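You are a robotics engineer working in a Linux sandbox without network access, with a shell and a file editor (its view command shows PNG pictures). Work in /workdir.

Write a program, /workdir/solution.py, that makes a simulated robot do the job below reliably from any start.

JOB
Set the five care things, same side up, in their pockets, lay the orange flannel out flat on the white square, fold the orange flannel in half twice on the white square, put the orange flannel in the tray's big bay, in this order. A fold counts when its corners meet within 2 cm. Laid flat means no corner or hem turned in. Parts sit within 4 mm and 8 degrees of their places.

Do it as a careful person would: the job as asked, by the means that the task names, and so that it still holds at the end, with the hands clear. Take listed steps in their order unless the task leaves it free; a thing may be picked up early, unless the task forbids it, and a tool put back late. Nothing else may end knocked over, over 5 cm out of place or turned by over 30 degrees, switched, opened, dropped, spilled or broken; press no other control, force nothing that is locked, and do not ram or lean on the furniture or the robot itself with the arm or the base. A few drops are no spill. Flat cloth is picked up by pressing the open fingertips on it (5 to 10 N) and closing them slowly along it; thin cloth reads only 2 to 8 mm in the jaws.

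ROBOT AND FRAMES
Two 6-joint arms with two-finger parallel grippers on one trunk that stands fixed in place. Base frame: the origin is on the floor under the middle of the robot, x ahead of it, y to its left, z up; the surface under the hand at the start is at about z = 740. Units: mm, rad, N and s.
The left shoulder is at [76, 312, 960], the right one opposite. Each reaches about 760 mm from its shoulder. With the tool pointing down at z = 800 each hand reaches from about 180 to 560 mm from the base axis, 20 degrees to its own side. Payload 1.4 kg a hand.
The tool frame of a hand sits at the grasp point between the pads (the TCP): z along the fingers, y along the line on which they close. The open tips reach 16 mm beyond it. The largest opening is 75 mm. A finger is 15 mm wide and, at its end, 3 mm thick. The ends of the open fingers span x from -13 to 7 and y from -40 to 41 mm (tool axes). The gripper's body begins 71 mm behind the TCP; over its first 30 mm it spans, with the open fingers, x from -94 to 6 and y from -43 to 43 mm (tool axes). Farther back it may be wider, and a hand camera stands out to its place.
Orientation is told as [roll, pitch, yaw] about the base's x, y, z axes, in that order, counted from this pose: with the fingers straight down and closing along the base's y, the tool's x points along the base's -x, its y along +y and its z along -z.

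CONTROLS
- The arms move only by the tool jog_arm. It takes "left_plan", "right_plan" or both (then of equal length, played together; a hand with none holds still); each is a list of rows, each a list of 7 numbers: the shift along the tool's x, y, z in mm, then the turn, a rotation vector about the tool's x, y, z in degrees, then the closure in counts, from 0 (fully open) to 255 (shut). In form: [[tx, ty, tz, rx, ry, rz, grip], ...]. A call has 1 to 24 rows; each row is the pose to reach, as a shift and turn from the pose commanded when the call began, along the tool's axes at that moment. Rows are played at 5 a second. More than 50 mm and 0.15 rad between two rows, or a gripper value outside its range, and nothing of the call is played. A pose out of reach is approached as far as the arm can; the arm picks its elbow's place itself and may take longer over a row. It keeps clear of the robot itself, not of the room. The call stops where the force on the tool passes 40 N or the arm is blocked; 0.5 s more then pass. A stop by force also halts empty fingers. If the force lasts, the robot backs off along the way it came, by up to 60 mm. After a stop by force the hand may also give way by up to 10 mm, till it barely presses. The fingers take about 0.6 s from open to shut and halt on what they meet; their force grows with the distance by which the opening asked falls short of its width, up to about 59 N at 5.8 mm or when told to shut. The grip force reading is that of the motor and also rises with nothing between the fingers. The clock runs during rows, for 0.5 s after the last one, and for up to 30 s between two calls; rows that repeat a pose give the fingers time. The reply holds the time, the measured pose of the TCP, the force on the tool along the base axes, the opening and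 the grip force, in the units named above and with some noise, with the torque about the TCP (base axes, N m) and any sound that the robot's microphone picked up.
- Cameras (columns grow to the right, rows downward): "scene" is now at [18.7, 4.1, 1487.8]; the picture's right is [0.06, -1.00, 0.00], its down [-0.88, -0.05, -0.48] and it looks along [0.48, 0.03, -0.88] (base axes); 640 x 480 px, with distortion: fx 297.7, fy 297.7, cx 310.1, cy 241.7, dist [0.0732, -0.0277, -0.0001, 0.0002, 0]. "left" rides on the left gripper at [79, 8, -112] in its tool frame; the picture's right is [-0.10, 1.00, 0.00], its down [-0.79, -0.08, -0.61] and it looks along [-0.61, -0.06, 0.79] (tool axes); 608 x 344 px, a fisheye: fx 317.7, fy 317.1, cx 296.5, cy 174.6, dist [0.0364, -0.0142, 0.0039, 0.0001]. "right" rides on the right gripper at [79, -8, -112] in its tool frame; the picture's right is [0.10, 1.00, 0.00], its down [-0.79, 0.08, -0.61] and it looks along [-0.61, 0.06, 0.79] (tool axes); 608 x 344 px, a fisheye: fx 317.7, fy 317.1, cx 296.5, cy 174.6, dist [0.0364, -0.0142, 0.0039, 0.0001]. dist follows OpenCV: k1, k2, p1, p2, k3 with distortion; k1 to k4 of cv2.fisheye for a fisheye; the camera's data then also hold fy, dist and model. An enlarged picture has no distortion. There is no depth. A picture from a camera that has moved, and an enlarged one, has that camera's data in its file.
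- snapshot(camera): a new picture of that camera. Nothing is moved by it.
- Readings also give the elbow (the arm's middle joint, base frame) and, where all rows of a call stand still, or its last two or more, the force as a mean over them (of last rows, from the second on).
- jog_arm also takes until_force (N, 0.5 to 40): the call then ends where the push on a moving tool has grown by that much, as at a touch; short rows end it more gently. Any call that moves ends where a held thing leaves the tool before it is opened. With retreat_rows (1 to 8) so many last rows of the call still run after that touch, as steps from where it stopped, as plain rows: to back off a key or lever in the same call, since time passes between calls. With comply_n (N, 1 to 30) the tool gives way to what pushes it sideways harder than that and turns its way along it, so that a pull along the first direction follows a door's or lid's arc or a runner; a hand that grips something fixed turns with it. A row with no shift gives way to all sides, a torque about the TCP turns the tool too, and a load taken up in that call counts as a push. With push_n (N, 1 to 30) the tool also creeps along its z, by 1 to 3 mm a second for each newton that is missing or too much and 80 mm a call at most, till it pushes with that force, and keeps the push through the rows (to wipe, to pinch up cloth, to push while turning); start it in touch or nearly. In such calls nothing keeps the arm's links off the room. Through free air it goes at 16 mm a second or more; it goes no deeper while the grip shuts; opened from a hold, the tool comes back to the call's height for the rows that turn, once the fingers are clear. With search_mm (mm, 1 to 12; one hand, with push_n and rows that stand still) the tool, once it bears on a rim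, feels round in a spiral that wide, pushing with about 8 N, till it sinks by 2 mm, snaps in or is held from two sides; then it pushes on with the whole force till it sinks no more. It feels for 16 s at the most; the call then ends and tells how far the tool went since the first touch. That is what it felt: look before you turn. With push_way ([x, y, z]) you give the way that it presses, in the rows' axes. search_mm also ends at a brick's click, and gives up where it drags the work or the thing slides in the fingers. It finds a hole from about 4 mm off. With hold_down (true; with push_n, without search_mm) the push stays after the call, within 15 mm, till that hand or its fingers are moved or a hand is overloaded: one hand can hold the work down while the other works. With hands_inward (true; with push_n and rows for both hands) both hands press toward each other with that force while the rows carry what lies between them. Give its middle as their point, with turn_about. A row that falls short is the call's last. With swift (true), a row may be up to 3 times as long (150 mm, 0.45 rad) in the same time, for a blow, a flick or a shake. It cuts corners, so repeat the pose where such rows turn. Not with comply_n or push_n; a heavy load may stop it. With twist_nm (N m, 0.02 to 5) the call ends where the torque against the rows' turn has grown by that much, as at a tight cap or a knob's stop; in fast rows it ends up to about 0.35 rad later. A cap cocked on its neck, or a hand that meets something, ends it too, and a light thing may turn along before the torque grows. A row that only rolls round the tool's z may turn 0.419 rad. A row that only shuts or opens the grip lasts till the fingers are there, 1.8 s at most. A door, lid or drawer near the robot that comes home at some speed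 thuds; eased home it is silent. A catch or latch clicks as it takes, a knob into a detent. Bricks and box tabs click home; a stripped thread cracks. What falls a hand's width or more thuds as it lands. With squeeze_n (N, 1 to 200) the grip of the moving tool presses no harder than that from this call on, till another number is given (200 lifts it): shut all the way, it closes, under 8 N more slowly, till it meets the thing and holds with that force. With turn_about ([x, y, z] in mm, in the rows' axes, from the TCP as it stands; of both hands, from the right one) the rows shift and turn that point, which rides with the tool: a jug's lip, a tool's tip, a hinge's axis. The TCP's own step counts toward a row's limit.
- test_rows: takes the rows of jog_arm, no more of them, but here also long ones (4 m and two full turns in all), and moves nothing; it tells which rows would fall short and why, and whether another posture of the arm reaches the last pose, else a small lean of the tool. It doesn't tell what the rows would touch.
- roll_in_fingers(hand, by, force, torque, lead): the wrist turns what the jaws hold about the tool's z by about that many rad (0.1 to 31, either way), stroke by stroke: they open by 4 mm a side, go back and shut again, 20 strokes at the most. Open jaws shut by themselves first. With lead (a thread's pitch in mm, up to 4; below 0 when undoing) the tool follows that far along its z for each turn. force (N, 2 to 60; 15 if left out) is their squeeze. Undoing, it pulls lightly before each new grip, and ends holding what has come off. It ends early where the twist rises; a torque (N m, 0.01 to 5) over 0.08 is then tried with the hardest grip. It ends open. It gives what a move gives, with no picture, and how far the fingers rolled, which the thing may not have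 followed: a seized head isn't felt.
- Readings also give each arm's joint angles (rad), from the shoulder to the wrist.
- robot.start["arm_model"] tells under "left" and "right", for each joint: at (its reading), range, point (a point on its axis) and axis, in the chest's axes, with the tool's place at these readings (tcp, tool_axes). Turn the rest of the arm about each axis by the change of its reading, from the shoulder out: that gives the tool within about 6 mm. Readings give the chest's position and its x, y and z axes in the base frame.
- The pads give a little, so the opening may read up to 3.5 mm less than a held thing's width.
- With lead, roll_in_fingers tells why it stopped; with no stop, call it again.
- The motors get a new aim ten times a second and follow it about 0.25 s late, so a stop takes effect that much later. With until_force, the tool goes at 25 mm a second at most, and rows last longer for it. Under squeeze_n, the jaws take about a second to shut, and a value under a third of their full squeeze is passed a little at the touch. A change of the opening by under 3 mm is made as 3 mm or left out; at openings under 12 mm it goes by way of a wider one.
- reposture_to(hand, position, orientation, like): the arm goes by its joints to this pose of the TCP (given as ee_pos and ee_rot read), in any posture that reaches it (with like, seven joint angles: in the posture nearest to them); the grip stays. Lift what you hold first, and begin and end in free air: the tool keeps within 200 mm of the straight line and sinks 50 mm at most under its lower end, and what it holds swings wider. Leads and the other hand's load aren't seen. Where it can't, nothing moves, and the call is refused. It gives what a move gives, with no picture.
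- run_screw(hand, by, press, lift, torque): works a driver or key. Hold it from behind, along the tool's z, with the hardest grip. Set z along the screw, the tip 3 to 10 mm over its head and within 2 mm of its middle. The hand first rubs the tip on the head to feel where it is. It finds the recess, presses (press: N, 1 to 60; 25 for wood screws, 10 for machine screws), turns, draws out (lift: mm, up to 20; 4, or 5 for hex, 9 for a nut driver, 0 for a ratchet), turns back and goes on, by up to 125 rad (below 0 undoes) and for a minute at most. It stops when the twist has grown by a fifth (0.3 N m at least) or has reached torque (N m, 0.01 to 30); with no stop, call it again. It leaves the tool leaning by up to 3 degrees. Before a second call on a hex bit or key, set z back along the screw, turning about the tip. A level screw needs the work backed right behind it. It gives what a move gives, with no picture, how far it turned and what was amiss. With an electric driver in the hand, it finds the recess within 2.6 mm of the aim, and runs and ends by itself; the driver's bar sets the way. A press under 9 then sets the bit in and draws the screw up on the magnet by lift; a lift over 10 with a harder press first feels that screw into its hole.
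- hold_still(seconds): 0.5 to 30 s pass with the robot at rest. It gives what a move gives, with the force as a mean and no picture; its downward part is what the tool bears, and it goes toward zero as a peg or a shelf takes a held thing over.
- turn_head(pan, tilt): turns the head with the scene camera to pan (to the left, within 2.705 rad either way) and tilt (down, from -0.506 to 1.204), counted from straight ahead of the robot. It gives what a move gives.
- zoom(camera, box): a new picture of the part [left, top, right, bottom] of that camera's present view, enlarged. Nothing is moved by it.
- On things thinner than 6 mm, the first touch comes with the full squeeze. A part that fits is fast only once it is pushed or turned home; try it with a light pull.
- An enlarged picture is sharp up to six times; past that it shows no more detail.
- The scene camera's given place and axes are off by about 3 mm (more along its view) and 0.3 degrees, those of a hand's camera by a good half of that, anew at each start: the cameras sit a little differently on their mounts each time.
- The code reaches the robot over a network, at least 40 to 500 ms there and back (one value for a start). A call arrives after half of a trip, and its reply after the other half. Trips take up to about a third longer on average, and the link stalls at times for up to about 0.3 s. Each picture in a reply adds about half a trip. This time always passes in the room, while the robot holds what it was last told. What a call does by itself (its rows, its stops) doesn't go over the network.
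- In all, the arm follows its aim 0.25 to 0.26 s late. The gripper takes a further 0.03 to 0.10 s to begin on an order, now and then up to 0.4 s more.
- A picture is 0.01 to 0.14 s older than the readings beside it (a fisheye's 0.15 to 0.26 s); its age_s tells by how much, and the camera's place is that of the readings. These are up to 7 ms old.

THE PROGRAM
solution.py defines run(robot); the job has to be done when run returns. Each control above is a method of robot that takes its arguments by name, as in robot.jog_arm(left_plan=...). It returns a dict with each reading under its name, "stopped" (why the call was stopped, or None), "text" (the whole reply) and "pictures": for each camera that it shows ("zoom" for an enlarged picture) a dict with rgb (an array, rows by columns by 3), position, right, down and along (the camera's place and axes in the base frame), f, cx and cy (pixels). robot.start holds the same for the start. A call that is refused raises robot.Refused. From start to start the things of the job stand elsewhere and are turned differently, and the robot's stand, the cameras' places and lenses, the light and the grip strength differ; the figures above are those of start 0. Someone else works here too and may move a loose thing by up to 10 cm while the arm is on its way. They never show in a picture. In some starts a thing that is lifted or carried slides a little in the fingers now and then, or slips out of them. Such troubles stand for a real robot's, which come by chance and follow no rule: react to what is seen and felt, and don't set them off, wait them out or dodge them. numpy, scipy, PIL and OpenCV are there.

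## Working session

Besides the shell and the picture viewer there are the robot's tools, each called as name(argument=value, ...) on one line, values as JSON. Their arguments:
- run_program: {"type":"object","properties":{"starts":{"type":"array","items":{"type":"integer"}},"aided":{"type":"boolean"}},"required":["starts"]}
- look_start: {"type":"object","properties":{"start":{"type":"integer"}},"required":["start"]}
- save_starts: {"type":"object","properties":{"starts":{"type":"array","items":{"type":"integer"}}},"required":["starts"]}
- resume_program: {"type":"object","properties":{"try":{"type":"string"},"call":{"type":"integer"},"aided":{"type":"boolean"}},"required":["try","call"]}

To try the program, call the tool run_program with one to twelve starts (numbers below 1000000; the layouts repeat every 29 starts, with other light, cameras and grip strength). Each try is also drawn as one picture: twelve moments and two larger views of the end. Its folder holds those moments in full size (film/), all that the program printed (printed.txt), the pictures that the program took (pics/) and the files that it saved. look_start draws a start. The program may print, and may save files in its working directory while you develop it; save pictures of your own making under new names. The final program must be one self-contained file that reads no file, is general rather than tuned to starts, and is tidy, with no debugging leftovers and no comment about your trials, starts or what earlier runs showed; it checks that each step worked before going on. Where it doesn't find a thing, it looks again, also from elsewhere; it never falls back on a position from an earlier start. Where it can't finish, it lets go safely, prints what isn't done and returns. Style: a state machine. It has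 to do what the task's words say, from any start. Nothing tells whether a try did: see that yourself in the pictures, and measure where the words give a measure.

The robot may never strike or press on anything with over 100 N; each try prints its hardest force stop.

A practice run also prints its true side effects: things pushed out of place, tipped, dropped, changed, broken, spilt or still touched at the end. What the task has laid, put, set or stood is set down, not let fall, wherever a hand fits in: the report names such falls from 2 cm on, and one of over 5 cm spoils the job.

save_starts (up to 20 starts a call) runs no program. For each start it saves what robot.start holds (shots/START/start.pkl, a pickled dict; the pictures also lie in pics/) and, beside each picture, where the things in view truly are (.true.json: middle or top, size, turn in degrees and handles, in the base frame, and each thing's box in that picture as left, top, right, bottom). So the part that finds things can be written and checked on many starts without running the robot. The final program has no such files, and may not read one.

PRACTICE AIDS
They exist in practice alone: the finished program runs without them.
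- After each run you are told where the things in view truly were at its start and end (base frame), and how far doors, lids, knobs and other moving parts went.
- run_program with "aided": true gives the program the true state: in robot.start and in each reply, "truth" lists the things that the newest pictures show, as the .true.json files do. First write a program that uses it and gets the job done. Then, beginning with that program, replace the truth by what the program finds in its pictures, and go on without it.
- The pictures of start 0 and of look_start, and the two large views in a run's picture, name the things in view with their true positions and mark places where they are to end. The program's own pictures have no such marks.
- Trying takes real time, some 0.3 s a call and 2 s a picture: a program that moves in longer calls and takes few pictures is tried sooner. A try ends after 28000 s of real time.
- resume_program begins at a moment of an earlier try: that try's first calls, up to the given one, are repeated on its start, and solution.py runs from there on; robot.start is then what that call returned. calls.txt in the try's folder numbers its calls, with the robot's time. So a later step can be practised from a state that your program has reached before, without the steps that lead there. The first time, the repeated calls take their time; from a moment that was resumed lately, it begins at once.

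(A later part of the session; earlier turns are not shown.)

```bash
cd /workdir && cat src/z_main.py dev/log0.py dev/c1.py dev/c2.py dev/mk.sh dev/cn.sh
```

```text
class Job:
    """The state machine. Each state is a method that gives the next state, or None at the end."""

    LIMITS = {"find": 4, "plan": 60, "troubles": 14}

    def __init__(self, robot):
        self.link = Link(robot)
        self.head, self.hands = Head(self.link), Hands(self.link, None)
        self.table = self.survey = self.step = self.tray_home = None
        self.counts, self.drawn = {}, np.zeros(3)
        self.steps = ["set the care things in their pockets", "lay the flannel out flat", "fold the flannel once",
                      "fold the flannel again", "put the flannel in the bay"]

    def count(self, what, limit, complaint):
        self.counts[what] = self.counts.get(what, 0) + 1
        if self.counts[what] > limit:
            raise Stuck(complaint)

    def run(self):
        state = self.find
        while state:
            note('STATE', state.__name__, self.link.last['time_s'])  #D
            try:
                state = state()
            except Stuck as reason:
                print(f"Not done: {'; '.join(self.steps)} ({reason}).")
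                state = None

    def find(self):
        self.count("find", 3, "the tray or the square is not to be found")
        self.hands.park()
        fixtures = self.head.find_fixtures()
        if fixtures is None:
            return self.find
        self.table = self.hands.table = Table(*fixtures)
        self.survey = Survey(self.head, self.table)
        self.survey.all()
        for arm in self.hands.arms:
            self.hands.calibrate(arm)
        return self.plan

    def look(self):
        self.hands.park()
        self.survey.all()
        return self.plan

    def plan(self):
        self.count("plan", 26, "too many tries")
        things = [thing for thing in self.table.things if not thing.pocket]
        if not things:
            if len(self.table.things) == sum(len(kind.pockets) for kind in KINDS):
                return self.put_tray_back
            self.count("missing", 3, "a care thing is not to be found")
            return self.look
        things.sort(key=lambda thing: KINDS.index(thing.kind.upright))
        self.step = Planner(self.table, self.hands.arms).next_step(things)
        if self.step is None:
            self.count("no way", 2, "a care thing is out of reach")
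            return self.look
        self.hands.park(*[arm for arm in self.hands.arms if arm is not self.step.arm])
        return self.carry if isinstance(self.step, Leg) else self.drag

    def carry(self):
        leg = self.step
        note('LEG', leg.thing.kind.name, leg.arm.side, leg.grasps[0].tilt, leg.grasps[0].across, leg.pocket, leg.thing.T[:2, 3], leg.goal[:2, 3], leg.cost)  #D
        porter = Porter(self.hands, leg)
        try:
            porter.run()
        except Trouble as trouble:
            note('TROUBLE', trouble)  #D
            if porter.hold is None:
                self.table.mishaps.append((porter.origin[:2, 3], leg.headings[0]))
            porter.give_up()
        return self.look

    def drag(self):
        drag, table = self.step, self.table
        note('DRAG', drag.thing and drag.thing.kind.name, drag.on_top, drag.arm.side, drag.tool[:3, 3], drag.tool[:3, 2], drag.shift, drag.outcome[:2, 3])  #D
        if drag.thing:
            table.mishaps.append((drag.thing.T[:2, 3], None))
            drag.thing.sure = False
        try:
            if drag.on_top:
                self.hands.draw([drag], 5)
            else:
                self.hands.shove(drag)
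        except Trouble as trouble:
            note('TROUBLE', trouble)  #D
            return self.look
        if drag.thing:
            drag.thing.T = drag.outcome
            return self.look
        before = table.tray
        table.move_tray(drag.outcome)
        self.look()
        self.drawn += table.tray[:3, 3] - before[:3, 3]
        return self.plan

    def put_tray_back(self):
        if np.linalg.norm(self.drawn) > 25:
            self.step = Planner(self.table, self.hands.arms).tray_back(-self.drawn)
            if self.step:
                return self.drag
            note('CANNOT RESTORE', self.drawn)  #D
        self.steps.pop(0)
        return None


class Stuck(Exception):
    """The job can't be finished."""


def run(robot):
    Job(robot).run()
import pickle, io
LOG=[]; NOTES=[]
_call=Link.call
def _logged(self,name,**k):
    r=_call(self,name,**k)
    rec={a:b for a,b in r.items() if a!='pictures'}
    if r.get('pictures'):
        rec['pictures']={c:{a:b for a,b in p.items() if a!='rgb'} for c,p in r['pictures'].items()}
    LOG.append((name,k,rec))
    return r
Link.call=_logged
def note(*a):
    NOTES.append(f'[{len(LOG)}] '+' '.join(str(np.round(x,2).tolist()) if isinstance(x,(np.ndarray,np.floating,float)) else str(x) for x in a))
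def dump(robot,extra=None):
    open('notes.txt','w').write('\n'.join(NOTES)+'\n')
    pickle.dump(({a:b for a,b in robot.start.items() if a!='pictures'},LOG,extra),open('log.pkl','wb'))
def guarded(body):
    def run(robot):
        try: body(robot)
        except Exception:
            import traceback; note(traceback.format_exc()); print('EXC')
        finally: dump(robot)
    return run
def truth_of(r,name):
    return [t for t in r['truth'] if name in t['name']]
def last_truth():
    for n,k,r in LOG[::-1]:
        if r.get('truth') and r.get('pictures'): return r['truth']
def true_miss(p):
    t=last_truth()
    if not t: return ''
    key=p.kind.name.split()[-1]; tray=[x for x in t if 'care tray' in x['name']]
    c=[x for x in t if key in x['name'] and 'goal' not in x['name']]
    if not c or not tray: return 'no truth'
    T=flat_pose(*tray[0]['centre'][:2],math.radians(tray[0]['yaw']))
    m=min((apply(inverse(T),x['centre'])-[*p.leg.pocket,POCKET_FLOOR+p.kind.height/2] for x in c),key=np.linalg.norm)
    return 'TRUE '+str(m.round(1))
def true_cloth():
    t=last_truth(); c=[x for x in t or [] if 'orange' in x['name'] and 'own_corners' in x]
    if not c: return ''
    C=np.array(c[0]['own_corners']); g=lambda i,j:(C[j]-C[i])[:2].round().astype(int).tolist()
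    if np.linalg.norm(C[0]-C[2])<90: return f'TRUE2 max {max(np.linalg.norm(a-b) for a in C for b in C):.0f} rel {g(0,1)} {g(0,2)} {g(0,3)} at {C[0].round().tolist()}'
    if np.linalg.norm(C[0]-C[1])<70: return f'TRUE1 gaps {g(0,1)} {g(3,2)} at {C[[0,3]].round().tolist()}'
    return 'TRUE '+str(C[:,:2].round().astype(int).tolist())
JOB=[]; BASE=[0]
def checkpoint(name):
    job=JOB[0]; robot=job.link.robot; job.link.robot=None
    import sys,types
    class P(pickle.Pickler):
        def persistent_id(s,o):
            if isinstance(o,Kind): return ('kind',KINDS.index(o.upright),o.upright.lying.index(o) if o is not o.upright else -1)
        def reducer_override(s,o):
            if type(o).__name__ in globals() and globals()[type(o).__name__] is type(o) and hasattr(o,'__dict__') and type(o).__name__!='Rotation':
                return (types.SimpleNamespace,(),{**o.__dict__,'_cls':type(o).__name__})
            return NotImplemented
    P(open(f'ck_{name}.pkl','wb')).dump(job); job.link.robot=robot; note('checkpoint',name,BASE[0]+len(LOG))
def resume(robot,path):
    import types
    class U(pickle.Unpickler):
        def persistent_load(s,p): return KINDS[p[1]] if p[2]<0 else KINDS[p[1]].lying[p[2]]
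        def find_class(s,m,n): return Box if n=='SimpleNamespace' else super().find_class(m,n)
    class Box:
        def __setstate__(s,d): d=dict(d); s.__class__=globals()[d.pop('_cls')]; s.__dict__.update(d)
    job=U(open(path,'rb')).load(); job.link.robot=robot; JOB[:]=[job]; return job
def snap(p,r=110):
    JOB[0].head.close_up([level(p)+[x,y,0] for x in (-r*.75,r*.75) for y in (-r,r)]); note('snap',true_cloth())
def variant(first):
    import glob,os
    return int(os.path.basename(sorted(glob.glob('/workdir/runs/*'))[-1])[:3])-first
@guarded
def run(robot):
    j=Job(robot); JOB[:]=[j]; j.find(); f=j.folder=Folder(j.hands,j.head)
    for i in range(5):
        fl=f.look()
        if fl.is_flat(7) and f.on_its_place(fl): break
        f.spread(fl); j.hands.park()
    checkpoint('flat')
    f.fold_once(fl); checkpoint('f1')
    f.fold_again(); f.look(); checkpoint('f2')
@guarded
def run(robot):
    j=resume(robot,'/workdir/runs/048_start6/ck_f1.pkl'); self=j.folder
    dipd,ins,z,op,hold=[(30,12,-1,40,0),(30,12,-1,40,1),(32,20,-1,40,1)][variant(50)]
    arm, dip, low = self.left, math.radians(dipd), z + self.floor[self.left]
    right, left = self.hem(self.look())
    along, start = unit(right - left), level(arm.tip)
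    outward = across(along); at=start+[50,-30,0]; note('start',variant(50),start,left,arm.tip)
    self.work_jaws(arm, start, low+3, angle_of(outward), math.pi/4, op)
    clamp = left + along * ins - outward * 48
    turn = start + along*(ins-19)+outward*5
    arm.move(*[scoop(start + (turn - start) * s, low+2, angle_of(outward) - s * math.pi / 2, math.pi/4+(dip-math.pi/4)*s, op) for s in (.25,.5,.75,1)], step=16, rest=2); snap(at,80)
    note(apply(arm.tool,[3,op/2,16]),arm.force)
    R=self.right
    if hold:
        p=left+along*85-outward*75; R.grip=counts(50); yaw=R.bearing(p)+.2; t=R.least_tilt([p,level(p,40)],yaw,least=.65); note('tilt',t)
        T=fingertips(p,0,yaw,t); self.hands.travel({R:shifted(T,UP*14)},3)
        R.play([R.aim]*8,push_n=3,push_way=R.down(),hold_down=True); note('hold',R.tip-p,R.force)
    for s in (.5,1):
        arm.move(scoop(turn+(clamp-turn)*s, low, angle_of(along), dip, op), step=6, rest=2); snap(at,80)
        note(apply(arm.tool,[3,op/2,16]),arm.force)
    arm.picture()
#!/bin/bash
cd /workdir; (for f in src/[a-y]_*.py; do cat $f; echo; echo; done; for f in "$@"; do cat $f; echo; done) > solution.py
python3 -m py_compile solution.py
#!/bin/bash
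# cloth notes
for d in /workdir/runs/$1*/; do echo "== $(basename $d)"; grep -vE "\] (settle|sight|tray|look|pocket|caught|fixtures|camera|adrift|renewed|STATE|checkpoint|${2:-zzz}) " $d/notes.txt | sed -E 's/, /,/g; s/\.0([],])/\1/g; s/stopped in row[^[]*/STOP /' | cut -c1-${4:-200} | tail -${3:-40}; done
```

```bash
cd /workdir && cat src/g_plan.py src/f_scene.py
```

```text
PAD = np.array([1.5, 0.0, 9.0])
PLATFORM_EDGE, PLATFORM_TOP = 160.0, 895.0
HAND_BODY = np.array([[x, y, z] for x in (-94, -40, 13) for y in (-60, -30, 0, 30, 60) for z in (-68, -100)]
                     + [[x, y, z] for x in (60, 102) for y in (-28, 0, 28) for z in (-95, -135)]
                     + [[x, y, z] for x in (-85, -5) for y in (-40, 40) for z in (-130, -170)], float)
FINGER_SKIN = np.array([[x, y, z] for z, back, thick in ((16, -2, 3), (8, -8, 4), (0, -14, 5), (-12, -22, 9),
                                                        (-25, -31, 14), (-45, -46, 20))
                        for x in (6.5, (6.5 + back) / 2, back) for y in (0, thick)], float)


def hand_points(opening):
    finger = FINGER_SKIN + [0, opening / 2, 0]
    return np.vstack([finger, finger * [1, -1, 1], HAND_BODY])


class Thing:
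    """One care thing: its kind, its pose, the pocket that it sits in, if any, and whether it was well seen."""

    def __init__(self, kind, T, pocket=None, sure=False):
        self.kind, self.T, self.pocket, self.sure = kind, T, pocket, sure

    def covers(self, point, margin=0.0):
        return plan_distance(apply(inverse(self.T), point), self.kind.size, self.kind.corner) < margin


class Table:
    """What is known to lie on the table."""

    def __init__(self, tray, square):
        self.tray, self.square, self.things = tray, square, []
        self.cloth, self.bay_empty, self.mishaps = None, True, []

    def pocket_pose(self, pocket):
        return self.tray @ pose(np.eye(3), [*pocket, POCKET_FLOOR])

    def free_pockets(self, kind):
        return [p for p in kind.pockets if all(thing.pocket != p for thing in self.things)]

    def move_tray(self, tray):
        for thing in self.things:
            thing.T = tray @ inverse(self.tray) @ thing.T if thing.pocket else thing.T
        self.tray = tray

    def on_tray(self, point):
        return plan_distance(apply(inverse(self.tray), point), TRAY_SIZE, 8) < 0

    def solids(self, points, skip):
        """For each solid on the table but the skipped ones: how far the points are beside it, and its top."""
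        blocks = [(thing.T, thing.kind.size, thing.kind.corner) for thing in self.things if thing not in skip]
        for T, size, corner in blocks + ([] if self.cloth is None or "cloth" in skip else [(*self.cloth, 0.0)]):
            yield plan_distance((points - T[:3, 3]) @ rot_z(yaw_of(T)), size, corner), T[2, 3] + size[2]
        if "tray" not in skip:
            local = apply(inverse(self.tray), points)
            outside = plan_distance(local, TRAY_SIZE, 8)
            yield np.maximum(outside, -plan_distance(local - BAY_CENTRE, BAY_SIZE, 0)), TABLE + TRAY_TOP
            yield outside, TABLE + BAY_FLOOR
        yield points[..., 0] - PLATFORM_EDGE, PLATFORM_TOP

    def clearance(self, points, *skip):
        """How far the nearest of the points is from the table and all solids."""
        gaps = [np.maximum(beside, points[:, 2] - top).min() for beside, top in self.solids(points, skip)]
        return min(points[:, 2].min() - TABLE, *gaps)

    def room(self, points, *skip):
        """How far the nearest of the points is, sideways, from all solids."""
        return min(beside.min() for beside, _ in self.solids(points, skip))

    def lifts(self, points, margin, *skip):
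        """By how much each set of points has to be raised to clear everything by the margin."""
        lifts = [np.where(beside < margin + 4, top - points[..., 2], -np.inf).max(-1)
                 for beside, top in self.solids(points, skip)]
        return np.max(lifts + [TABLE - points[..., 2].min(-1)], 0) + margin


class Grasp:
    """A way to hold a thing: the jaws close across one of its two level axes and are tilted about it."""

    TILTS = (0.0, 0.12, -0.12, 0.24, -0.24, 0.36, -0.36, 0.46, 0.54, 0.62, 0.7, 0.77, 0.84)
    SPARE_TO_TAKE, SPARE_TO_LEAVE, BACK = 21.0, 9.0, 45.0

    def __init__(self, kind, across, tilt, height=None, turns=(0.0, math.pi)):
        self.kind, self.across, self.tilt, self.turns = kind, across, tilt, np.array(turns)
        self.width, self.height = kind.size[across], height or kind.grip
        self.key = (id(kind), across, tilt, self.height, turns)

    @classmethod
    def pairs(cls, kind, after):
        """The grasps to take a thing with, each with the same hold as it is when the thing is left.
        One that lies on its side is set upright by tilting the jaws through a right angle."""
        if after is not kind:
            return [(cls(kind, 0, sense * tilt, turns=(turn,)), cls(after, kind.across, sense * (tilt - math.pi / 2), after.height / 2))
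                    for sense, turn in ((1, math.pi), (-1, 0.0)) for tilt in (0.72, 0.785, 0.85)]
        sides = (0, 1) if kind is ERASER else (0,)
        return [(grasp, grasp) for grasp in (cls(kind, across, tilt) for tilt in cls.TILTS for across in sides)]

    def headings(self, arm, T):
        if self.kind.round:
            return arm.bearing(T[:3, 3]) + np.radians([0, 20, -20, 45, -45, 70, -70, 90, -90])
        return yaw_of(T) + (1 - self.across) * math.pi / 2 + self.turns

    def tool(self, T, heading, back=0.0, rise=0.0):
        R = tool_axes(heading, self.tilt)
        return pose(R, apply(T, [0, 0, self.height]) + UP * rise - R @ (PAD + [0, 0, back]))

    def cost(self, table, arm, thing, T, heading, leaving):
        """How awkward it is to take or leave the thing at the pose T; None if it can't be done."""
        tool, on_tray = self.tool(T, heading), table.on_tray(T[:3, 3])
        q = arm.easy_joints(tool, 0.75 if on_tray and leaving else 0.55)
        away = self.tool(T, heading, self.BACK, 10)
        if q is None or any(arm.easy_joints(goal, 0.5) is None for goal in (away, shifted(tool, UP * 45))):
            return None
        points = hand_points(self.width + (self.SPARE_TO_LEAVE if leaving else self.SPARE_TO_TAKE))
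        gap = min(table.clearance(apply(goal, points), thing) for goal in (shifted(tool, UP * 9 * on_tray), away))
        if gap < 3:
            return None
        roll = wrap(heading - arm.bearing(T[:3, 3]))
        mishaps = sum(1.5 if abs(wrap(heading - way)) < 0.2 else 0.7
                      for place, way in table.mishaps if way is not None and np.linalg.norm(place - T[:2, 3]) < 20)
        return mishaps + 0.15 * roll ** 2 + (8 if on_tray else 3) * max(0, 1.15 - q[2]) ** 2 + (max(0, 12 - gap) / 7) ** 2


class Leg:
    """One arm takes a thing and leaves it: in a pocket, or on the table for the next leg."""

    def __init__(self, cost, arm, thing, grasps, headings, goal, pocket):
        self.cost, self.arm, self.thing, self.grasps = cost, arm, thing, grasps
        self.headings, self.goal, self.pocket = headings, goal, pocket


class Drag:
    """Fingertips move a thing or the tray along the table: from behind it, or pressed on its top."""

    def __init__(self, arm, tool, shift, opening):
        self.arm, self.tool, self.shift, self.opening = arm, tool, shift, opening
        self.thing, self.outcome, self.on_top = None, None, False


def pushed(T, size, contact, shift):
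    """The poses that a block goes through while a fingertip that sticks to a point of it makes the shift."""
    poses, steps = [], math.ceil(np.linalg.norm(shift) / 15)
    for _ in range(steps):
        lever = np.cross(UP, T[:3, :3] @ contact) / math.sqrt(size[:2] @ size[:2] / 15)
        slide = np.linalg.solve(np.eye(3) + np.outer(lever, lever), shift / steps)
        T = nudged(T, [*slide, 0, 0, lever @ slide / math.sqrt(size[:2] @ size[:2] / 15)])
        poses.append(T)
    return poses


class Planner:
    """Finds the easiest ways to get things into their pockets."""

    RELAY_COST, AWKWARD, HARD_TO_TAKE = 1.0, 2.2, 4.2

    def __init__(self, table, arms):
        self.table, self.arms, self.known = table, arms, {}

    def berth(self, arm, thing, grasp, T, leaving):
        """The cost and the hand's heading of the best way to take or leave a thing at the pose, or None."""
        key = (arm.side, id(thing), grasp.key, T.tobytes(), leaving)
            near = np.linalg.norm(T[:2, 3] - arm.kin.foot) < 545 + 230 * abs(grasp.tilt)
            options = [(grasp.cost(self.table, arm, thing, T, heading, leaving), heading)
                       for heading in (grasp.headings(arm, T) if near else [])]
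            self.known[key] = min((option for option in options if option[0] is not None), default=None)

    def ease(self, thing, T, leaving):
        """The least cost of taking or leaving a thing at a pose."""
        options = [(self.berth(arm, thing, grasp, T, leaving), grasp)
                   for arm in self.arms for grasp, _ in Grasp.pairs(thing.kind, thing.kind)]
        return min((berth[0] + 4 * grasp.tilt ** 2 for berth, grasp in options if berth), default=math.inf)

    def leg(self, thing, start, goal, after, pocket=None):
        best = None
        for arm in self.arms:
            for grasps in Grasp.pairs(thing.kind, after):
                cost = 0.2 * grasps[0].across + grasps[0].tilt ** 2 * (4 if pocket else 1.5)
                take = (best is None or cost < best.cost) and self.berth(arm, thing, grasps[0], start, False)
                leave = take and self.berth(arm, thing, grasps[1], goal, True)
                if leave and (best is None or cost + take[0] + leave[0] < best.cost):
                    best = Leg(cost + take[0] + leave[0], arm, thing, grasps, (take[1], leave[1]), goal, pocket)
        return best

    def nearest_arm(self, T):
        return min(self.arms, key=lambda arm: np.linalg.norm(T[:2, 3] - arm.kin.foot))

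    def free_poses(self, thing, kind, arms, turns):
        """Free places on the table that suit the arms, the handiest first."""
        places = []
        for x, y, z in ground_grid((250, -480), (620, 481), TABLE, 30.0).reshape(-1, 3):
            strain = sum((max(0, abs(np.linalg.norm([x, y] - arm.kin.foot) - 390) - 60) / 100) ** 2 for arm in arms)
            bearing = np.mean([arm.bearing((x, y)) for arm in arms])
            for rank, turn in enumerate(turns if strain < 6 else ()):
                T = flat_pose(x, y, bearing + math.pi / 2 + turn)
                room = self.table.room(apply(T, kind.hull), thing)
                if room > 18:
                    detour = np.linalg.norm(T[:2, 3] - thing.T[:2, 3]) / 2000
                    places.append((strain + (max(0, 55 - room) / 30) ** 2 + 0.05 * rank + detour, len(places), T))
        places = [T for _, _, T in sorted(places)]
        return places[:4] + places[4:60:5] + places[60:300:21]

    def two_legs(self, thing, places, after, goal, goal_kind, pocket):
        firsts = []
        for T in places:
            first = self.leg(thing, thing.T, T, after)
            second = first and self.leg(thing, T, T if goal is None else goal, goal_kind, pocket)
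            if second:
                first.cost += second.cost + self.RELAY_COST
                firsts.append(first)
                if len(firsts) == 3:
                    break
        return firsts

    def to_pocket(self, thing):
        """The first leg of the easiest way into a free pocket, with the cost of the whole way; or None."""
        legs, kind = [], thing.kind
        for pocket in self.table.free_pockets(kind):
            goal = self.table.pocket_pose(pocket)
            direct = self.leg(thing, thing.T, goal, kind, pocket)
            legs += [direct] if direct else []
            least = self.ease(thing, goal, True) + self.RELAY_COST
            if least < min((leg.cost for leg in legs), default=math.inf):
                arms = [self.nearest_arm(thing.T), self.nearest_arm(goal)]
                places = self.free_poses(thing, kind, arms, (0.0,) if kind.round else (0.0, 0.5, -0.5))
                legs += self.two_legs(thing, places, kind, goal, kind, pocket)
        return min(legs, key=lambda leg: leg.cost, default=None)

    def set_upright(self, thing):
        """The leg that rights a thing that lies on its side, or that turns it so that it can be righted."""
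        kind, arms = thing.kind, [self.nearest_arm(thing.T)]
        quarter = math.pi / 2
        for T in self.free_poses(thing, kind.upright, arms, (0.0,) if kind.upright.round else (0.0, quarter)):
            leg = self.leg(thing, thing.T, T, kind.upright)
            if leg:
                return leg
        places = self.free_poses(thing, kind, arms, (0.0, quarter, -quarter))
        return min(self.two_legs(thing, places, kind, None, kind.upright, None), key=lambda leg: leg.cost, default=None)

    def sweeps(self, arm, tool, shift, opening, *skip):
        """Whether the arm can take its fingertips along the shift without the hand meeting anything else."""
        if any(arm.easy_joints(shifted(tool, move), 0.42) is None for move in (0, UP * 30, shift, shift + UP * 30)):
            return False
        points = apply(tool, hand_points(opening))
        return self.table.clearance(np.vstack([points + shift * s for s in np.linspace(0, 1, 6)]), *skip) > 2

    def drag_thing(self, thing, contact, shift):
        """The plainest way to move a thing by the contact point: from behind, or pressing on its top or far edge."""
        postures = [(0.0, tilt, 0.0) for tilt in np.arange(0, 0.85, 0.12)]
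        postures += [(side * math.pi / 2, 0.0, -side * lean) for side in (1, -1) for lean in np.arange(0, 1.15, 0.14)]
        arm, on_top = self.nearest_arm(thing.T), contact[2] > thing.kind.height - 5
        for roll, tilt, lean in sorted(postures, key=lambda p: abs(p[0]) / 2 + p[1] + abs(p[2])):
            R, opening = tool_axes(arm.bearing(thing.T[:3, 3]) + roll, tilt, lean), 4.0 if roll or on_top else 18.0
            for gap in (0,) if on_top else (12, 20, 28, 36):
                tool, way = pose(R, apply(thing.T, contact) - unit(shift) * gap - R @ TIP), shift + unit(shift) * gap
                if on_top or self.table.clearance(apply(tool, hand_points(opening))) > 7:
                    if self.sweeps(arm, tool, way, opening, thing):
                        drag = Drag(arm, tool, way, opening)
                        drag.thing, drag.on_top = thing, on_top
                        return drag
                    break
        return None

    def draw_nearer(self, thing):
        """A drag that brings a thing to where it is easier to take, or turns it so; or None."""
        kind, arm, options = thing.kind, self.nearest_arm(thing.T), []
        for turn in np.radians([0, 25, -25, 50, -50, 75, -75]):
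            way = -rot_z(arm.bearing(thing.T[:3, 3]) + turn)[:, 0]
            contacts, back = [(np.array([0, 0, kind.height]), 4.0)] * (kind is TIN), -way @ thing.T[:3, :3]
            for along in (0, 40, -40) if kind is BRUSH else (0,):
                line = [0, along, 10] + np.arange(70.0)[:, None] * back
                side = line[(plan_distance(line, kind.size, kind.corner) > 0).argmax()]
                contacts += [(side, 0.2 + 0.3 * abs(turn)), (side + back * 12 + UP * (kind.height - 14), 2 + abs(turn))]
< truncated lines 273-277 >
...2:
                        ease = min(self.ease(thing, T, False), 9) + np.linalg.norm(T[:2, 3] - arm.kin.foot) / 500
                        options.append((cost + ease + i / 8, len(options), contact, way * 15 * (i + 1), T))
        drags = ((self.drag_thing(thing, contact, shift), outcome) for _, _, contact, shift, outcome in sorted(options))
        failed = sum(np.linalg.norm(place - thing.T[:2, 3]) < 20 for place, way in self.table.mishaps if way is None)
        drags = list(itertools.islice((pair for pair in drags if pair[0]), 3 * failed + 1))
        if not drags or failed > 3:
            return None
        drag, drag.outcome = drags[-1]
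        return drag

    def tray_can_go(self, shift):
        outline = apply(self.table.tray, box_edges(0, 0, 0, *TRAY_SIZE, 0, step=12).points)
        seated = [thing for thing in self.table.things if self.table.on_tray(thing.T[:3, 3])]
        at_first = self.table.room(outline, "tray", *seated)
        sweep = np.vstack([outline + shift * s for s in np.linspace(0.2, 1, 9)])
        return self.table.room(sweep, "tray", *seated) > min(10, at_first - 1)

    def tray_drag(self, push):
        """A drag that pushes the tray by one of its walls with the fingers spread; push: along one of its axes."""
        tray, way = self.table.tray, unit(push)
        if not self.tray_can_go(tray[:3, :3] @ push):
            return None
        outside = TRAY_BALANCE * abs(way[1]) - way * [*TRAY_SIZE, 0] / 2
        inside = BAY_CENTRE + [50 * abs(way[1]), 0, 0] + way * [*BAY_SIZE, 0] / 2
        seated = [thing for thing in self.table.things if thing.pocket]
        for tilt in (0, 0.12, -0.12, 0.24, -0.24, 0.36, -0.36, 0.48, 0.6, 0.72):
            for arm, wall, gap in itertools.product(self.arms, [outside] + [inside] * self.table.bay_empty, (14, 22, 30)):
                point = apply(tray, wall - way * gap + UP * 13)
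                bearing = arm.bearing(point)
                tool = tips_at(point, bearing + wrap(yaw_of(tray) + math.pi / 2 * abs(way[1]) - bearing, math.pi), tilt)
                points = apply(inverse(tray) @ tool, hand_points(70.0))
                spare = ((wall - points[points[:, 2] < TRAY_TOP + 2]) @ way).min()
                shift = tray[:3, :3] @ (push + way * spare)
                if self.table.clearance(apply(tray, points)) > 6 and self.sweeps(arm, tool, shift, 70.0, "tray", *seated):
                    drag = Drag(arm, tool, shift, 70.0)
                    drag.outcome = tray @ pose(np.eye(3), push)
                    return drag
        return None

    def with_tray_moved(self, shift):
        table = copy.copy(self.table)
        table.things = [copy.copy(thing) if thing.pocket else thing for thing in table.things]
        table.move_tray(shifted(table.tray, shift))
        return Planner(table, self.arms)

    def draw_tray(self, thing):
        """The shortest drag of the tray that makes one of the thing's pockets easy to reach, or None."""
        for length, way in itertools.product(range(35, 211, 35), ([-1, 0, 0], [1, 0, 0], [0, -1, 0], [0, 1, 0])):
            shift = self.table.tray[:3, :3] @ way * length
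            for pocket in self.table.free_pockets(thing.kind) if shift[0] < 0 and self.tray_can_go(shift) else ():
                ease = self.with_tray_moved(shift).ease(thing, shifted(self.table.pocket_pose(pocket), shift), True)
                drag = ease < self.AWKWARD - 0.7 and self.tray_drag(np.array(way) * length)
                if drag:
                    return drag
        return None

    def tray_back(self, shift):
        """A short drag that takes the tray on along the larger part of the shift, or along the other; or None."""
        parts = sorted(np.diag(shift @ self.table.tray[:3, :3]), key=np.linalg.norm, reverse=True)
        drags = (self.tray_drag(part * min(1, 85 / np.linalg.norm(part))) for part in parts if np.linalg.norm(part) > 14)
        return next((drag for drag in drags if drag), None)

    def next_step(self, things):
        """A leg or a drag that brings one of the things on, the earlier ones first; or None."""
        awkward = []
        for thing in things:
            pockets = map(self.table.pocket_pose, self.table.free_pockets(thing.kind))
            if self.ease(thing, thing.T, False) > self.HARD_TO_TAKE:
                step = self.draw_nearer(thing)
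            elif thing.kind.upright is not thing.kind:
                step = self.set_upright(thing)
            elif min(self.ease(thing, pocket, True) for pocket in pockets) > self.AWKWARD:
                step = self.draw_tray(thing)
            else:
                step = self.to_pocket(thing)
            if step:
                return step
            awkward.append(thing)
        steps = (self.set_upright(thing) if thing.kind.upright is not thing.kind
                 else self.to_pocket(thing) or self.out_of_the_way(thing) for thing in awkward)
        return next((step for step in steps if step), None)

    def out_of_the_way(self, thing):
        """A leg that clears the table between the tray and the robot of a thing whose pocket is out of reach."""
        def in_the_way(T):
            return abs(T[1, 3] - self.table.tray[1, 3]) < 270
        if in_the_way(thing.T):
            for T in self.free_poses(thing, thing.kind, self.arms, (0.0,)):
                leg = not in_the_way(T) and self.leg(thing, thing.T, T, thing.kind)
                if leg:
                    return leg
        return None
def table_colour(view, otherwise=None):
    """The log colour of the blue table in a picture, if it shows enough of it."""
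    colours = np.log(view.rgb[::3, ::3].reshape(-1, 3) + 4.0)
    blue = colours[(colours[:, 2] - colours[:, 0] > 0.25) & (colours[:, 1] > 3.4)]
    return np.median(blue, 0) if len(blue) > 1500 or otherwise is None else otherwise


def tints(view):
    """Red against green, blue against green and brightness, as logs, less those of the table."""
    if not hasattr(view, "tints"):
        c = np.log(cv2.GaussianBlur(view.rgb.astype(np.float32), (0, 0), 0.7) + 4) - np.float32(view.table)
        view.tints = np.dstack([c[..., 0] - c[..., 1], c[..., 2] - c[..., 1], c[..., 1]])
    return view.tints


def likeness(colours, tint, spread=(0.08, 0.09, 0.3)):
    """How near colours are to a range of tints, given by its two ends."""
    first, last = np.float32(tint) / np.float32(spread)
    off, span = colours / np.float32(spread) - first, last - first
    off = off - np.clip(off @ span / (span @ span), 0, 1)[..., None] * span
    return np.exp(-0.5 * (off ** 2).sum(-1))


def cloth_mask(view, grow=0):
    colours = tints(view)
    mask = (colours[..., 0] > 0.6) & (colours[..., 1] < -0.68) & (colours[..., 0] - colours[..., 1] > 1.32)
    return cv2.dilate(np.uint8(mask) * 255, np.ones((2 * grow + 1,) * 2))


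def ground_grid(low, high, z, step):
    x, y = np.meshgrid(np.arange(low[0], high[0], step), np.arange(low[1], high[1], step), indexing="ij")
    return np.dstack([x, y, np.full_like(x, z)])


def from_above(view, image, grid):
    """What an image of the view shows at the points of a grid; nought where they are out of sight."""
    pixels = view.project(grid)
    seen = view.inside(pixels, 0) & ((grid - view.T[:3, 3]) @ view.T[:3, 2] > 0)
    values = sample(image, pixels)
    values[~seen] = 0
    return values


def best_places(image, grid, size, corner, yaws, count, band=(-np.inf, -1.0), ring=(3.0, 11.0)):
    """Where a rounded rectangle is best filled (in a band of distances from its outline) and ringed by nothing."""
    step = grid[1, 0, 0] - grid[0, 0, 0]
    half = step * math.ceil((math.hypot(*size[:2]) / 2 + ring[1]) / step)
    patch = ground_grid((-half, -half), (half + step / 2, half + step / 2), 0, step)
    scores = []
    for yaw in yaws:
        d = plan_distance(patch @ rot_z(yaw), size, corner)
        inner, outer = (d > band[0]) & (d < band[1]), (d > ring[0]) & (d < ring[1])
        kernel = np.float32(inner / inner.sum() - 0.8 * outer / outer.sum())
        scores.append(cv2.filter2D(image, -1, kernel, borderType=cv2.BORDER_CONSTANT))
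    score, turn, places = np.max(scores, 0), np.argmax(scores, 0), []
    for _ in range(count):
        i = np.unravel_index(score.argmax(), score.shape)
        places.append((float(score[i]), grid[i][0], grid[i][1], yaws[turn[i]]))
        score[np.linalg.norm(grid - grid[i], axis=-1) < max(size[:2]) * 0.6] = -1
    return places


def likely_places(view, kind, low, high, count, base=0.0, step=2.0):
    """Poses within a region at which the picture has the colour and shape of the kind's top."""
    grid = ground_grid(low, high, TABLE + base + kind.height - 2, step)
    image = likeness(from_above(view, tints(view), grid), kind.tint)
    yaws = [0.0] if kind.round else np.arange(0, math.pi, math.pi / 24)
    return [flat_pose(x, y, yaw, TABLE + base)
            for score, x, y, yaw in best_places(image, grid, kind.size - 3, kind.corner - 1.5, yaws, count) if score > 0.06]


def fit_thing(view, kind, guess, spread=(6, 6, 0.01, 1e-4, 1e-4, 0.15), reach=5.0, above=-1.0, axes=np.eye(3)):
    """Fit a thing's pose to a picture; gives the pose and how well it matches (0 to 1).
    spread: how far it may be off the guess, along and about the given axes."""
    scale = view.f[0] / np.linalg.norm(guess[:3, 3] - view.T[:3, 3])
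    reaches = [max(1.0, scale * reach * share) for share in (1, 0.7, 0.5, 0.3, 0.2, 0.12, 0.1)]
    views = [(view, lambda thing, camera: kind.edges(thing, camera, above), getattr(view, "hidden", None))]
    middle = apply(guess, [0, 0, kind.grip])
    x, _, share, count = fit_edges(views, lambda x, i: (nudged(guess, x, middle), view.T), np.zeros(6),
                                   lambda x: (x.reshape(2, 3) @ axes).ravel() / spread, reaches)
    T = nudged(guess, x, middle)
    top = ground_grid((-0.3, -0.3), (0.31, 0.31), 1, 0.1).reshape(-1, 3) * kind.size
    colour = np.median(from_above(view, tints(view), apply(T, top)), 0)
    shade = 1.5 if view.model == "fisheye" else 0.45
    tint = min(1.0, 2 * float(likeness(colour, kind.tint, (0.13, 0.13, shade))))
    return T, share * tint * min(1.0, count / 25)


class Head:
    """The scene camera."""

    TABLE_LOW, TABLE_HIGH = (190.0, -720.0), (900.0, 720.0)

    def __init__(self, link):
        self.link, self.error, self.wide = link, np.eye(4), None

    def overview(self):
        self.wide = View(self.link.call("snapshot", camera="scene")["pictures"]["scene"])
        self.wide.T = self.error @ self.wide.T
        self.wide.table = table_colour(self.wide)
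        return self.wide

    def close_up(self, points):
        """An enlarged picture that shows all these points."""
        pixels = self.wide.project(np.asarray(points, float))
        low, high = pixels.min(0), pixels.max(0)
        half = min(79, math.ceil(max(14, *((high - low) / [8, 6] + 1)))) * np.array([4, 3])
        middle = np.clip((low + high) / 2, half, [640, 480] - half).round()
        box = [int(v) for v in (*(middle - half), *(middle + half))]
        view = View(self.link.call("zoom", camera="scene", box=box)["pictures"]["zoom"])
        view.T, view.table = self.error @ view.T, self.wide.table
        return view

    def close_up_of(self, T, size, margin=20):
        return self.close_up(apply(T, [[x * (size[0] / 2 + margin), y * (size[1] / 2 + margin), 10]
                                       for x in (-1, 1) for y in (-1, 1)]))

    def guess_tray(self):
        grid = ground_grid(self.TABLE_LOW, self.TABLE_HIGH, TABLE + 14, 5.0)
        image = likeness(from_above(self.wide, tints(self.wide), grid), TRAY_TINT, (0.09, 0.12, 0.5))
        _, x, y, yaw = best_places(image, grid, TRAY_SIZE, 8, np.radians(np.arange(0, 180, 3.0)), 1, ring=(5, 25))[0]
        return flat_pose(x, y, yaw)

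    def guess_square(self):
        grid = ground_grid(self.TABLE_LOW, self.TABLE_HIGH, TABLE, 4.0)
        bright = cv2.morphologyEx(np.log(self.wide.rgb.min(2) + np.float32(4)), cv2.MORPH_TOPHAT, np.ones((7, 7)))
        image = np.minimum(from_above(self.wide, bright, grid), 0.5)
        size = (SQUARE_OUTER, SQUARE_OUTER)
        _, x, y, yaw = best_places(image, grid, size, 0, np.radians(np.arange(-45, 45, 2.5)), 1, (-9, 2), (8, 16))[0]
        return flat_pose(x, y, yaw)

    @staticmethod
    def fit_flat(view, model, guess, reaches=(16, 12, 8, 6, 4, 3, 2, 1.5, 1), hidden=None):
        start = np.array([guess[0, 3], guess[1, 3], yaw_of(guess)])
        x, _, share, _ = fit_edges([(view, model, hidden)], lambda x, i: (flat_pose(*x), view.T), start,
                                   lambda x: (x - start) / [20, 20, 0.2], reaches)
        return flat_pose(*x), share

    def find_tray(self):
        """The tray's pose, how well it matches, and the picture it was fitted in."""
        guess = self.guess_tray()
        view = self.close_up_of(guess, TRAY_SIZE, 30)
        fits = [self.fit_flat(view, tray_edges, guess @ pose(rot_z(turn), [0, 0, 0])) for turn in (0, math.pi)]
        return (*max(fits, key=lambda fit: fit[1]), view)

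    def tape_edges(self, square, _):
        """The tape's edges, but for those behind the robot's own platform."""
        return TAPE[apply(square, TAPE.points)[:, 0] > self.TABLE_LOW[0] + 5]

    def find_square(self):
        guess = self.guess_square()
        view = self.close_up_of(guess, (SQUARE_OUTER, SQUARE_OUTER), 30)
        view.hidden = cloth_mask(view, 3)
        fits = [self.fit_flat(view, self.tape_edges, shifted(guess, [x, 0, 0]), (6, 4, 3, 2, 1.5, 1), view.hidden)
                for x in (0, -7, 7, -14, 14, -21, 21)]
        return (*max(fits, key=lambda fit: fit[1]), view)

    def find_fixtures(self):
        """The poses of the tray and of the square, or None. Their known sizes correct the camera's tilt and height."""
        self.overview()
        tray, tray_share, tray_view = self.find_tray()
        square, square_share, square_view = self.find_square()
        note('fixtures', tray[:2, 3], tray_share, square[:2, 3], math.degrees(yaw_of(square)), square_share)  #D
        if tray_share < 0.45 or square_share < 0.45:
            return None
        views = [(tray_view, tray_edges, None), (square_view, self.tape_edges, square_view.hidden)]
        start = np.array([*tray[:2, 3], yaw_of(tray), *square[:2, 3], yaw_of(square), 0, 0, 0])
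        pivot = (tray[:3, 3] + square[:3, 3]) / 2

        def camera_error(x):
            return nudged(np.eye(4), [0, 0, x[6], x[7], x[8], 0], pivot)

        x = fit_edges(views, lambda x, i: (flat_pose(*x[3 * i:3 * i + 3]), camera_error(x) @ views[i][0].T), start,
                      lambda x: (x - start) / [10, 10, 0.1, 10, 10, 0.1, 4, 0.005, 0.005], (2, 1.5, 1, 1))[0]
        self.error = camera_error(x) @ self.error
        note('camera', x[:2], x[3:5], math.degrees(x[5]), x[6], np.degrees(x[7:]))  #D
        return flat_pose(*x[:3]), flat_pose(*x[3:6])
```

```bash
cd /workdir && sed -n 530,557p dev/logger.py; cat dev/show2.py; cat src/b_kin.py | head -40; ls runs | tail -12
```

```text
    for k in (.5,1):
        A.move(*[at(x) for x in np.arange(k,k0+.01,-.0625)[::-1]],step=14,rest=2); k0=k; C=b.look()
    b.snap(A); gaps('held',C,d); b.extra=(d,w)
    if rel:
        release(b,[A],16); T=A.tool
        A.move(pose(T[:3,:3],T[:3,3]+d*30+UP*22),step=8); A.move(pose(T[:3,:3],T[:3,3]+d*20+UP*90)); park(A); C=b.look(); gaps('gaps2',C,d)
    return C
def hold(a,p,yaw,tilt,lean,F=3):
    a.grip=255; a.move(G(p,60,yaw,tilt,lean)); a.move(G(p,18,yaw,tilt,lean),step=10,rest=2)
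    a.play([a.aim]*8,push_n=F,push_way=downway(a),hold_down=True); note('hold',tip(a)-P(p,0),a.force)
def unhold(a):
    T=a.tool; a.move(lowered(T,-25),step=8); a.move(lowered(T,-80)); park(a)
def under(b,edge,h,op=40,dep=42,z=3,depth=25,s=1,rise=0):
    A=b.R; ah=math.atan2(h[1],h[0]); dep=D(dep); A.grip=counts(op)
    A.move(scoop(edge-h*20,60,ah,dep,op,s)); A.move(scoop(edge-h*18,10,ah,dep,op,s),step=10,rest=2)
    A.move(scoop(edge-h*15,z,ah,dep,op,s),step=4,rest=2); note('low',A.force,tip(A))
    for k in (.4,1):
        A.move(scoop(edge+h*depth*k,z+rise*(k<1),ah,dep,op,s),step=4,rest=2); C=b.look(); b.snap(A)
    ps=[A.kin.forward(A.joints_for(scoop(edge+h*depth,z,ah,dep,o,s))) for o in np.linspace(op,5,7)]
    A.play(ps+ps[-1:]*2,[counts(o) for o in np.linspace(op,0,7)]+[255]*2); note('clamp',A.opening); C=b.look(); b.snap(A); gaps('clamped',C,h)
def to_bay(b,bay,head,s=-1,dep=62,lift=135,run=110,inset=38,endz=16,hang=115):
    A=b.R; bay=P(bay,0); z0=A.tool[:3,2]; h0=math.atan2(z0[1],z0[0]); p=P(tip(A),0); h=dirv(head); dep=D(dep)
    A.move(scoop(p+dirv(h0)*5,40,h0,D(48),4,s),scoop(p+dirv(h0)*30,90,h0,D(52),4,s),scoop(p+dirv(h0)*40,lift,h0,D(52),4,s),step=12,rest=2); C=b.look(); gaps('hang',C,dirv(h0)); note('z',C[:,2])
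    q=bay-h*inset
    A.move(scoop(q+h*run,lift+10,head,D(48),4,s),step=20,rest=4); C=b.look(bay); gaps('hang',C,h); note('at',(C-tip(A))@h,C[:,2])
    A.move(*[scoop(q+h*run*(1-k),endz+(hang-endz)*z,head,D(48)+(dep-D(48))*k,4,s) for k,z in ARC],step=10,rest=2); C=b.look(bay); gaps('held',C,h)
    release(b,[A],22); T=A.tool
    A.move(pose(T[:3,:3],T[:3,3]-h*22+UP*24),step=8); A.move(pose(T[:3,:3],T[:3,3]-h*30+UP*90)); park(A); C=b.look(bay); gaps('gaps3',C,h); return C
import sys,glob,cv2,numpy as np
# show2.py ncols width  run:pats:slice ...
n=int(sys.argv[1]); W=int(sys.argv[2]); fs=[]
for a in sys.argv[3:]:
    run,pat,sl=a.split('/')
    for d in sorted(glob.glob(f'/workdir/runs/{run}*/')):
        fs+=sorted([f for p in pat.split(',') for f in glob.glob(d+f'pics/*{p}.png')],key=lambda f:int(f.split('/')[-1].split('_')[0]))[eval('np.s_['+sl+']')]
H=max(int(cv2.imread(f).shape[0]*W/cv2.imread(f).shape[1]) for f in fs); ims=[]
for f in fs:
    im=cv2.imread(f); k=min(W/im.shape[1],H/im.shape[0]); im=cv2.resize(im,None,fx=k,fy=k,interpolation=cv2.INTER_AREA)[:H,:W]
    im=np.clip(255*(im/255.)**0.8,0,255).astype(np.uint8)
    o=np.zeros((H,W,3),np.uint8); o[:im.shape[0],:im.shape[1]]=im
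    cv2.putText(o,f.split('/')[-3].split('start')[1]+':'+f.split('/')[-1][:-4],(4,14),0,.45,(0,255,255),1); ims.append(o)
while len(ims)%n: ims.append(ims[0]*0)
cv2.imwrite('/workdir/v/o.png',np.vstack([np.hstack(ims[i:i+n]) for i in range(0,len(ims),n)]))
class Kinematics:
    """One arm's chain of six turning joints, in the base frame."""

    def __init__(self, start, side):
        model = start["arm_model"][side]
        self.used = [i for i, axis in enumerate(model["axis"]) if np.linalg.norm(axis) > 0.5]
        u, _, vt = np.linalg.svd(np.array(start["chest axes"], float).T)
        chest = pose(u @ vt, start["chest position"])
        self.at = np.array(model["at"])[self.used]
        self.range = np.array(model["range"])[self.used]
        self.points = apply(chest, np.array(model["point"])[self.used])
        self.axes = np.array([unit(a) for a in np.array(model["axis"])[self.used]]) @ chest[:3, :3].T
        u, _, vt = np.linalg.svd(np.array(model["tool_axes"], float).T)
        self.home = chest @ pose(u @ vt, model["tcp"])
        self.foot = self.points[0, :2]
        self.wrist = self.points[4] + self.axes[4] * ((self.points[5] - self.points[4]) @ self.axes[4])
        self.wrist_sense = np.sign(self.axes[1] @ np.cross(self.axes[4], self.axes[5]))

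    def chain(self, q):
        """The tool's pose, and each joint's point and axis, at the joint angles q."""
        T, points, axes = np.eye(4), [], []
        for angle, point, axis in zip(q - self.at, self.points, self.axes):
            points.append(apply(T, point))
            axes.append(T[:3, :3] @ axis)
            R = rot(axis * angle)
            T = T @ pose(R, point - R @ point)
        return T @ self.home, np.array(points), np.array(axes)

    def forward(self, q):
        return self.chain(q)[0]

    def jacobian(self, q):
        T, points, axes = self.chain(q)
        return T, np.hstack([np.cross(axes, T[:3, 3] - points), axes]).T

    def solve(self, goal, excess=0.0):
        """The joint angles that reach the pose with the elbow up, or None. The second to fourth
        joints are parallel, and the last two meet in the wrist."""
        (a1, n, a3, a4, a5, a6), (p1, p2, p3, p4) = self.axes, self.points[:4]
        move = goal @ inverse(self.home)
046_start13
046_start15
046_start16
046_start21
046_start23
047_start15
047_start16
047_start25
048_start15
048_start6
049_start6
050_start6
```

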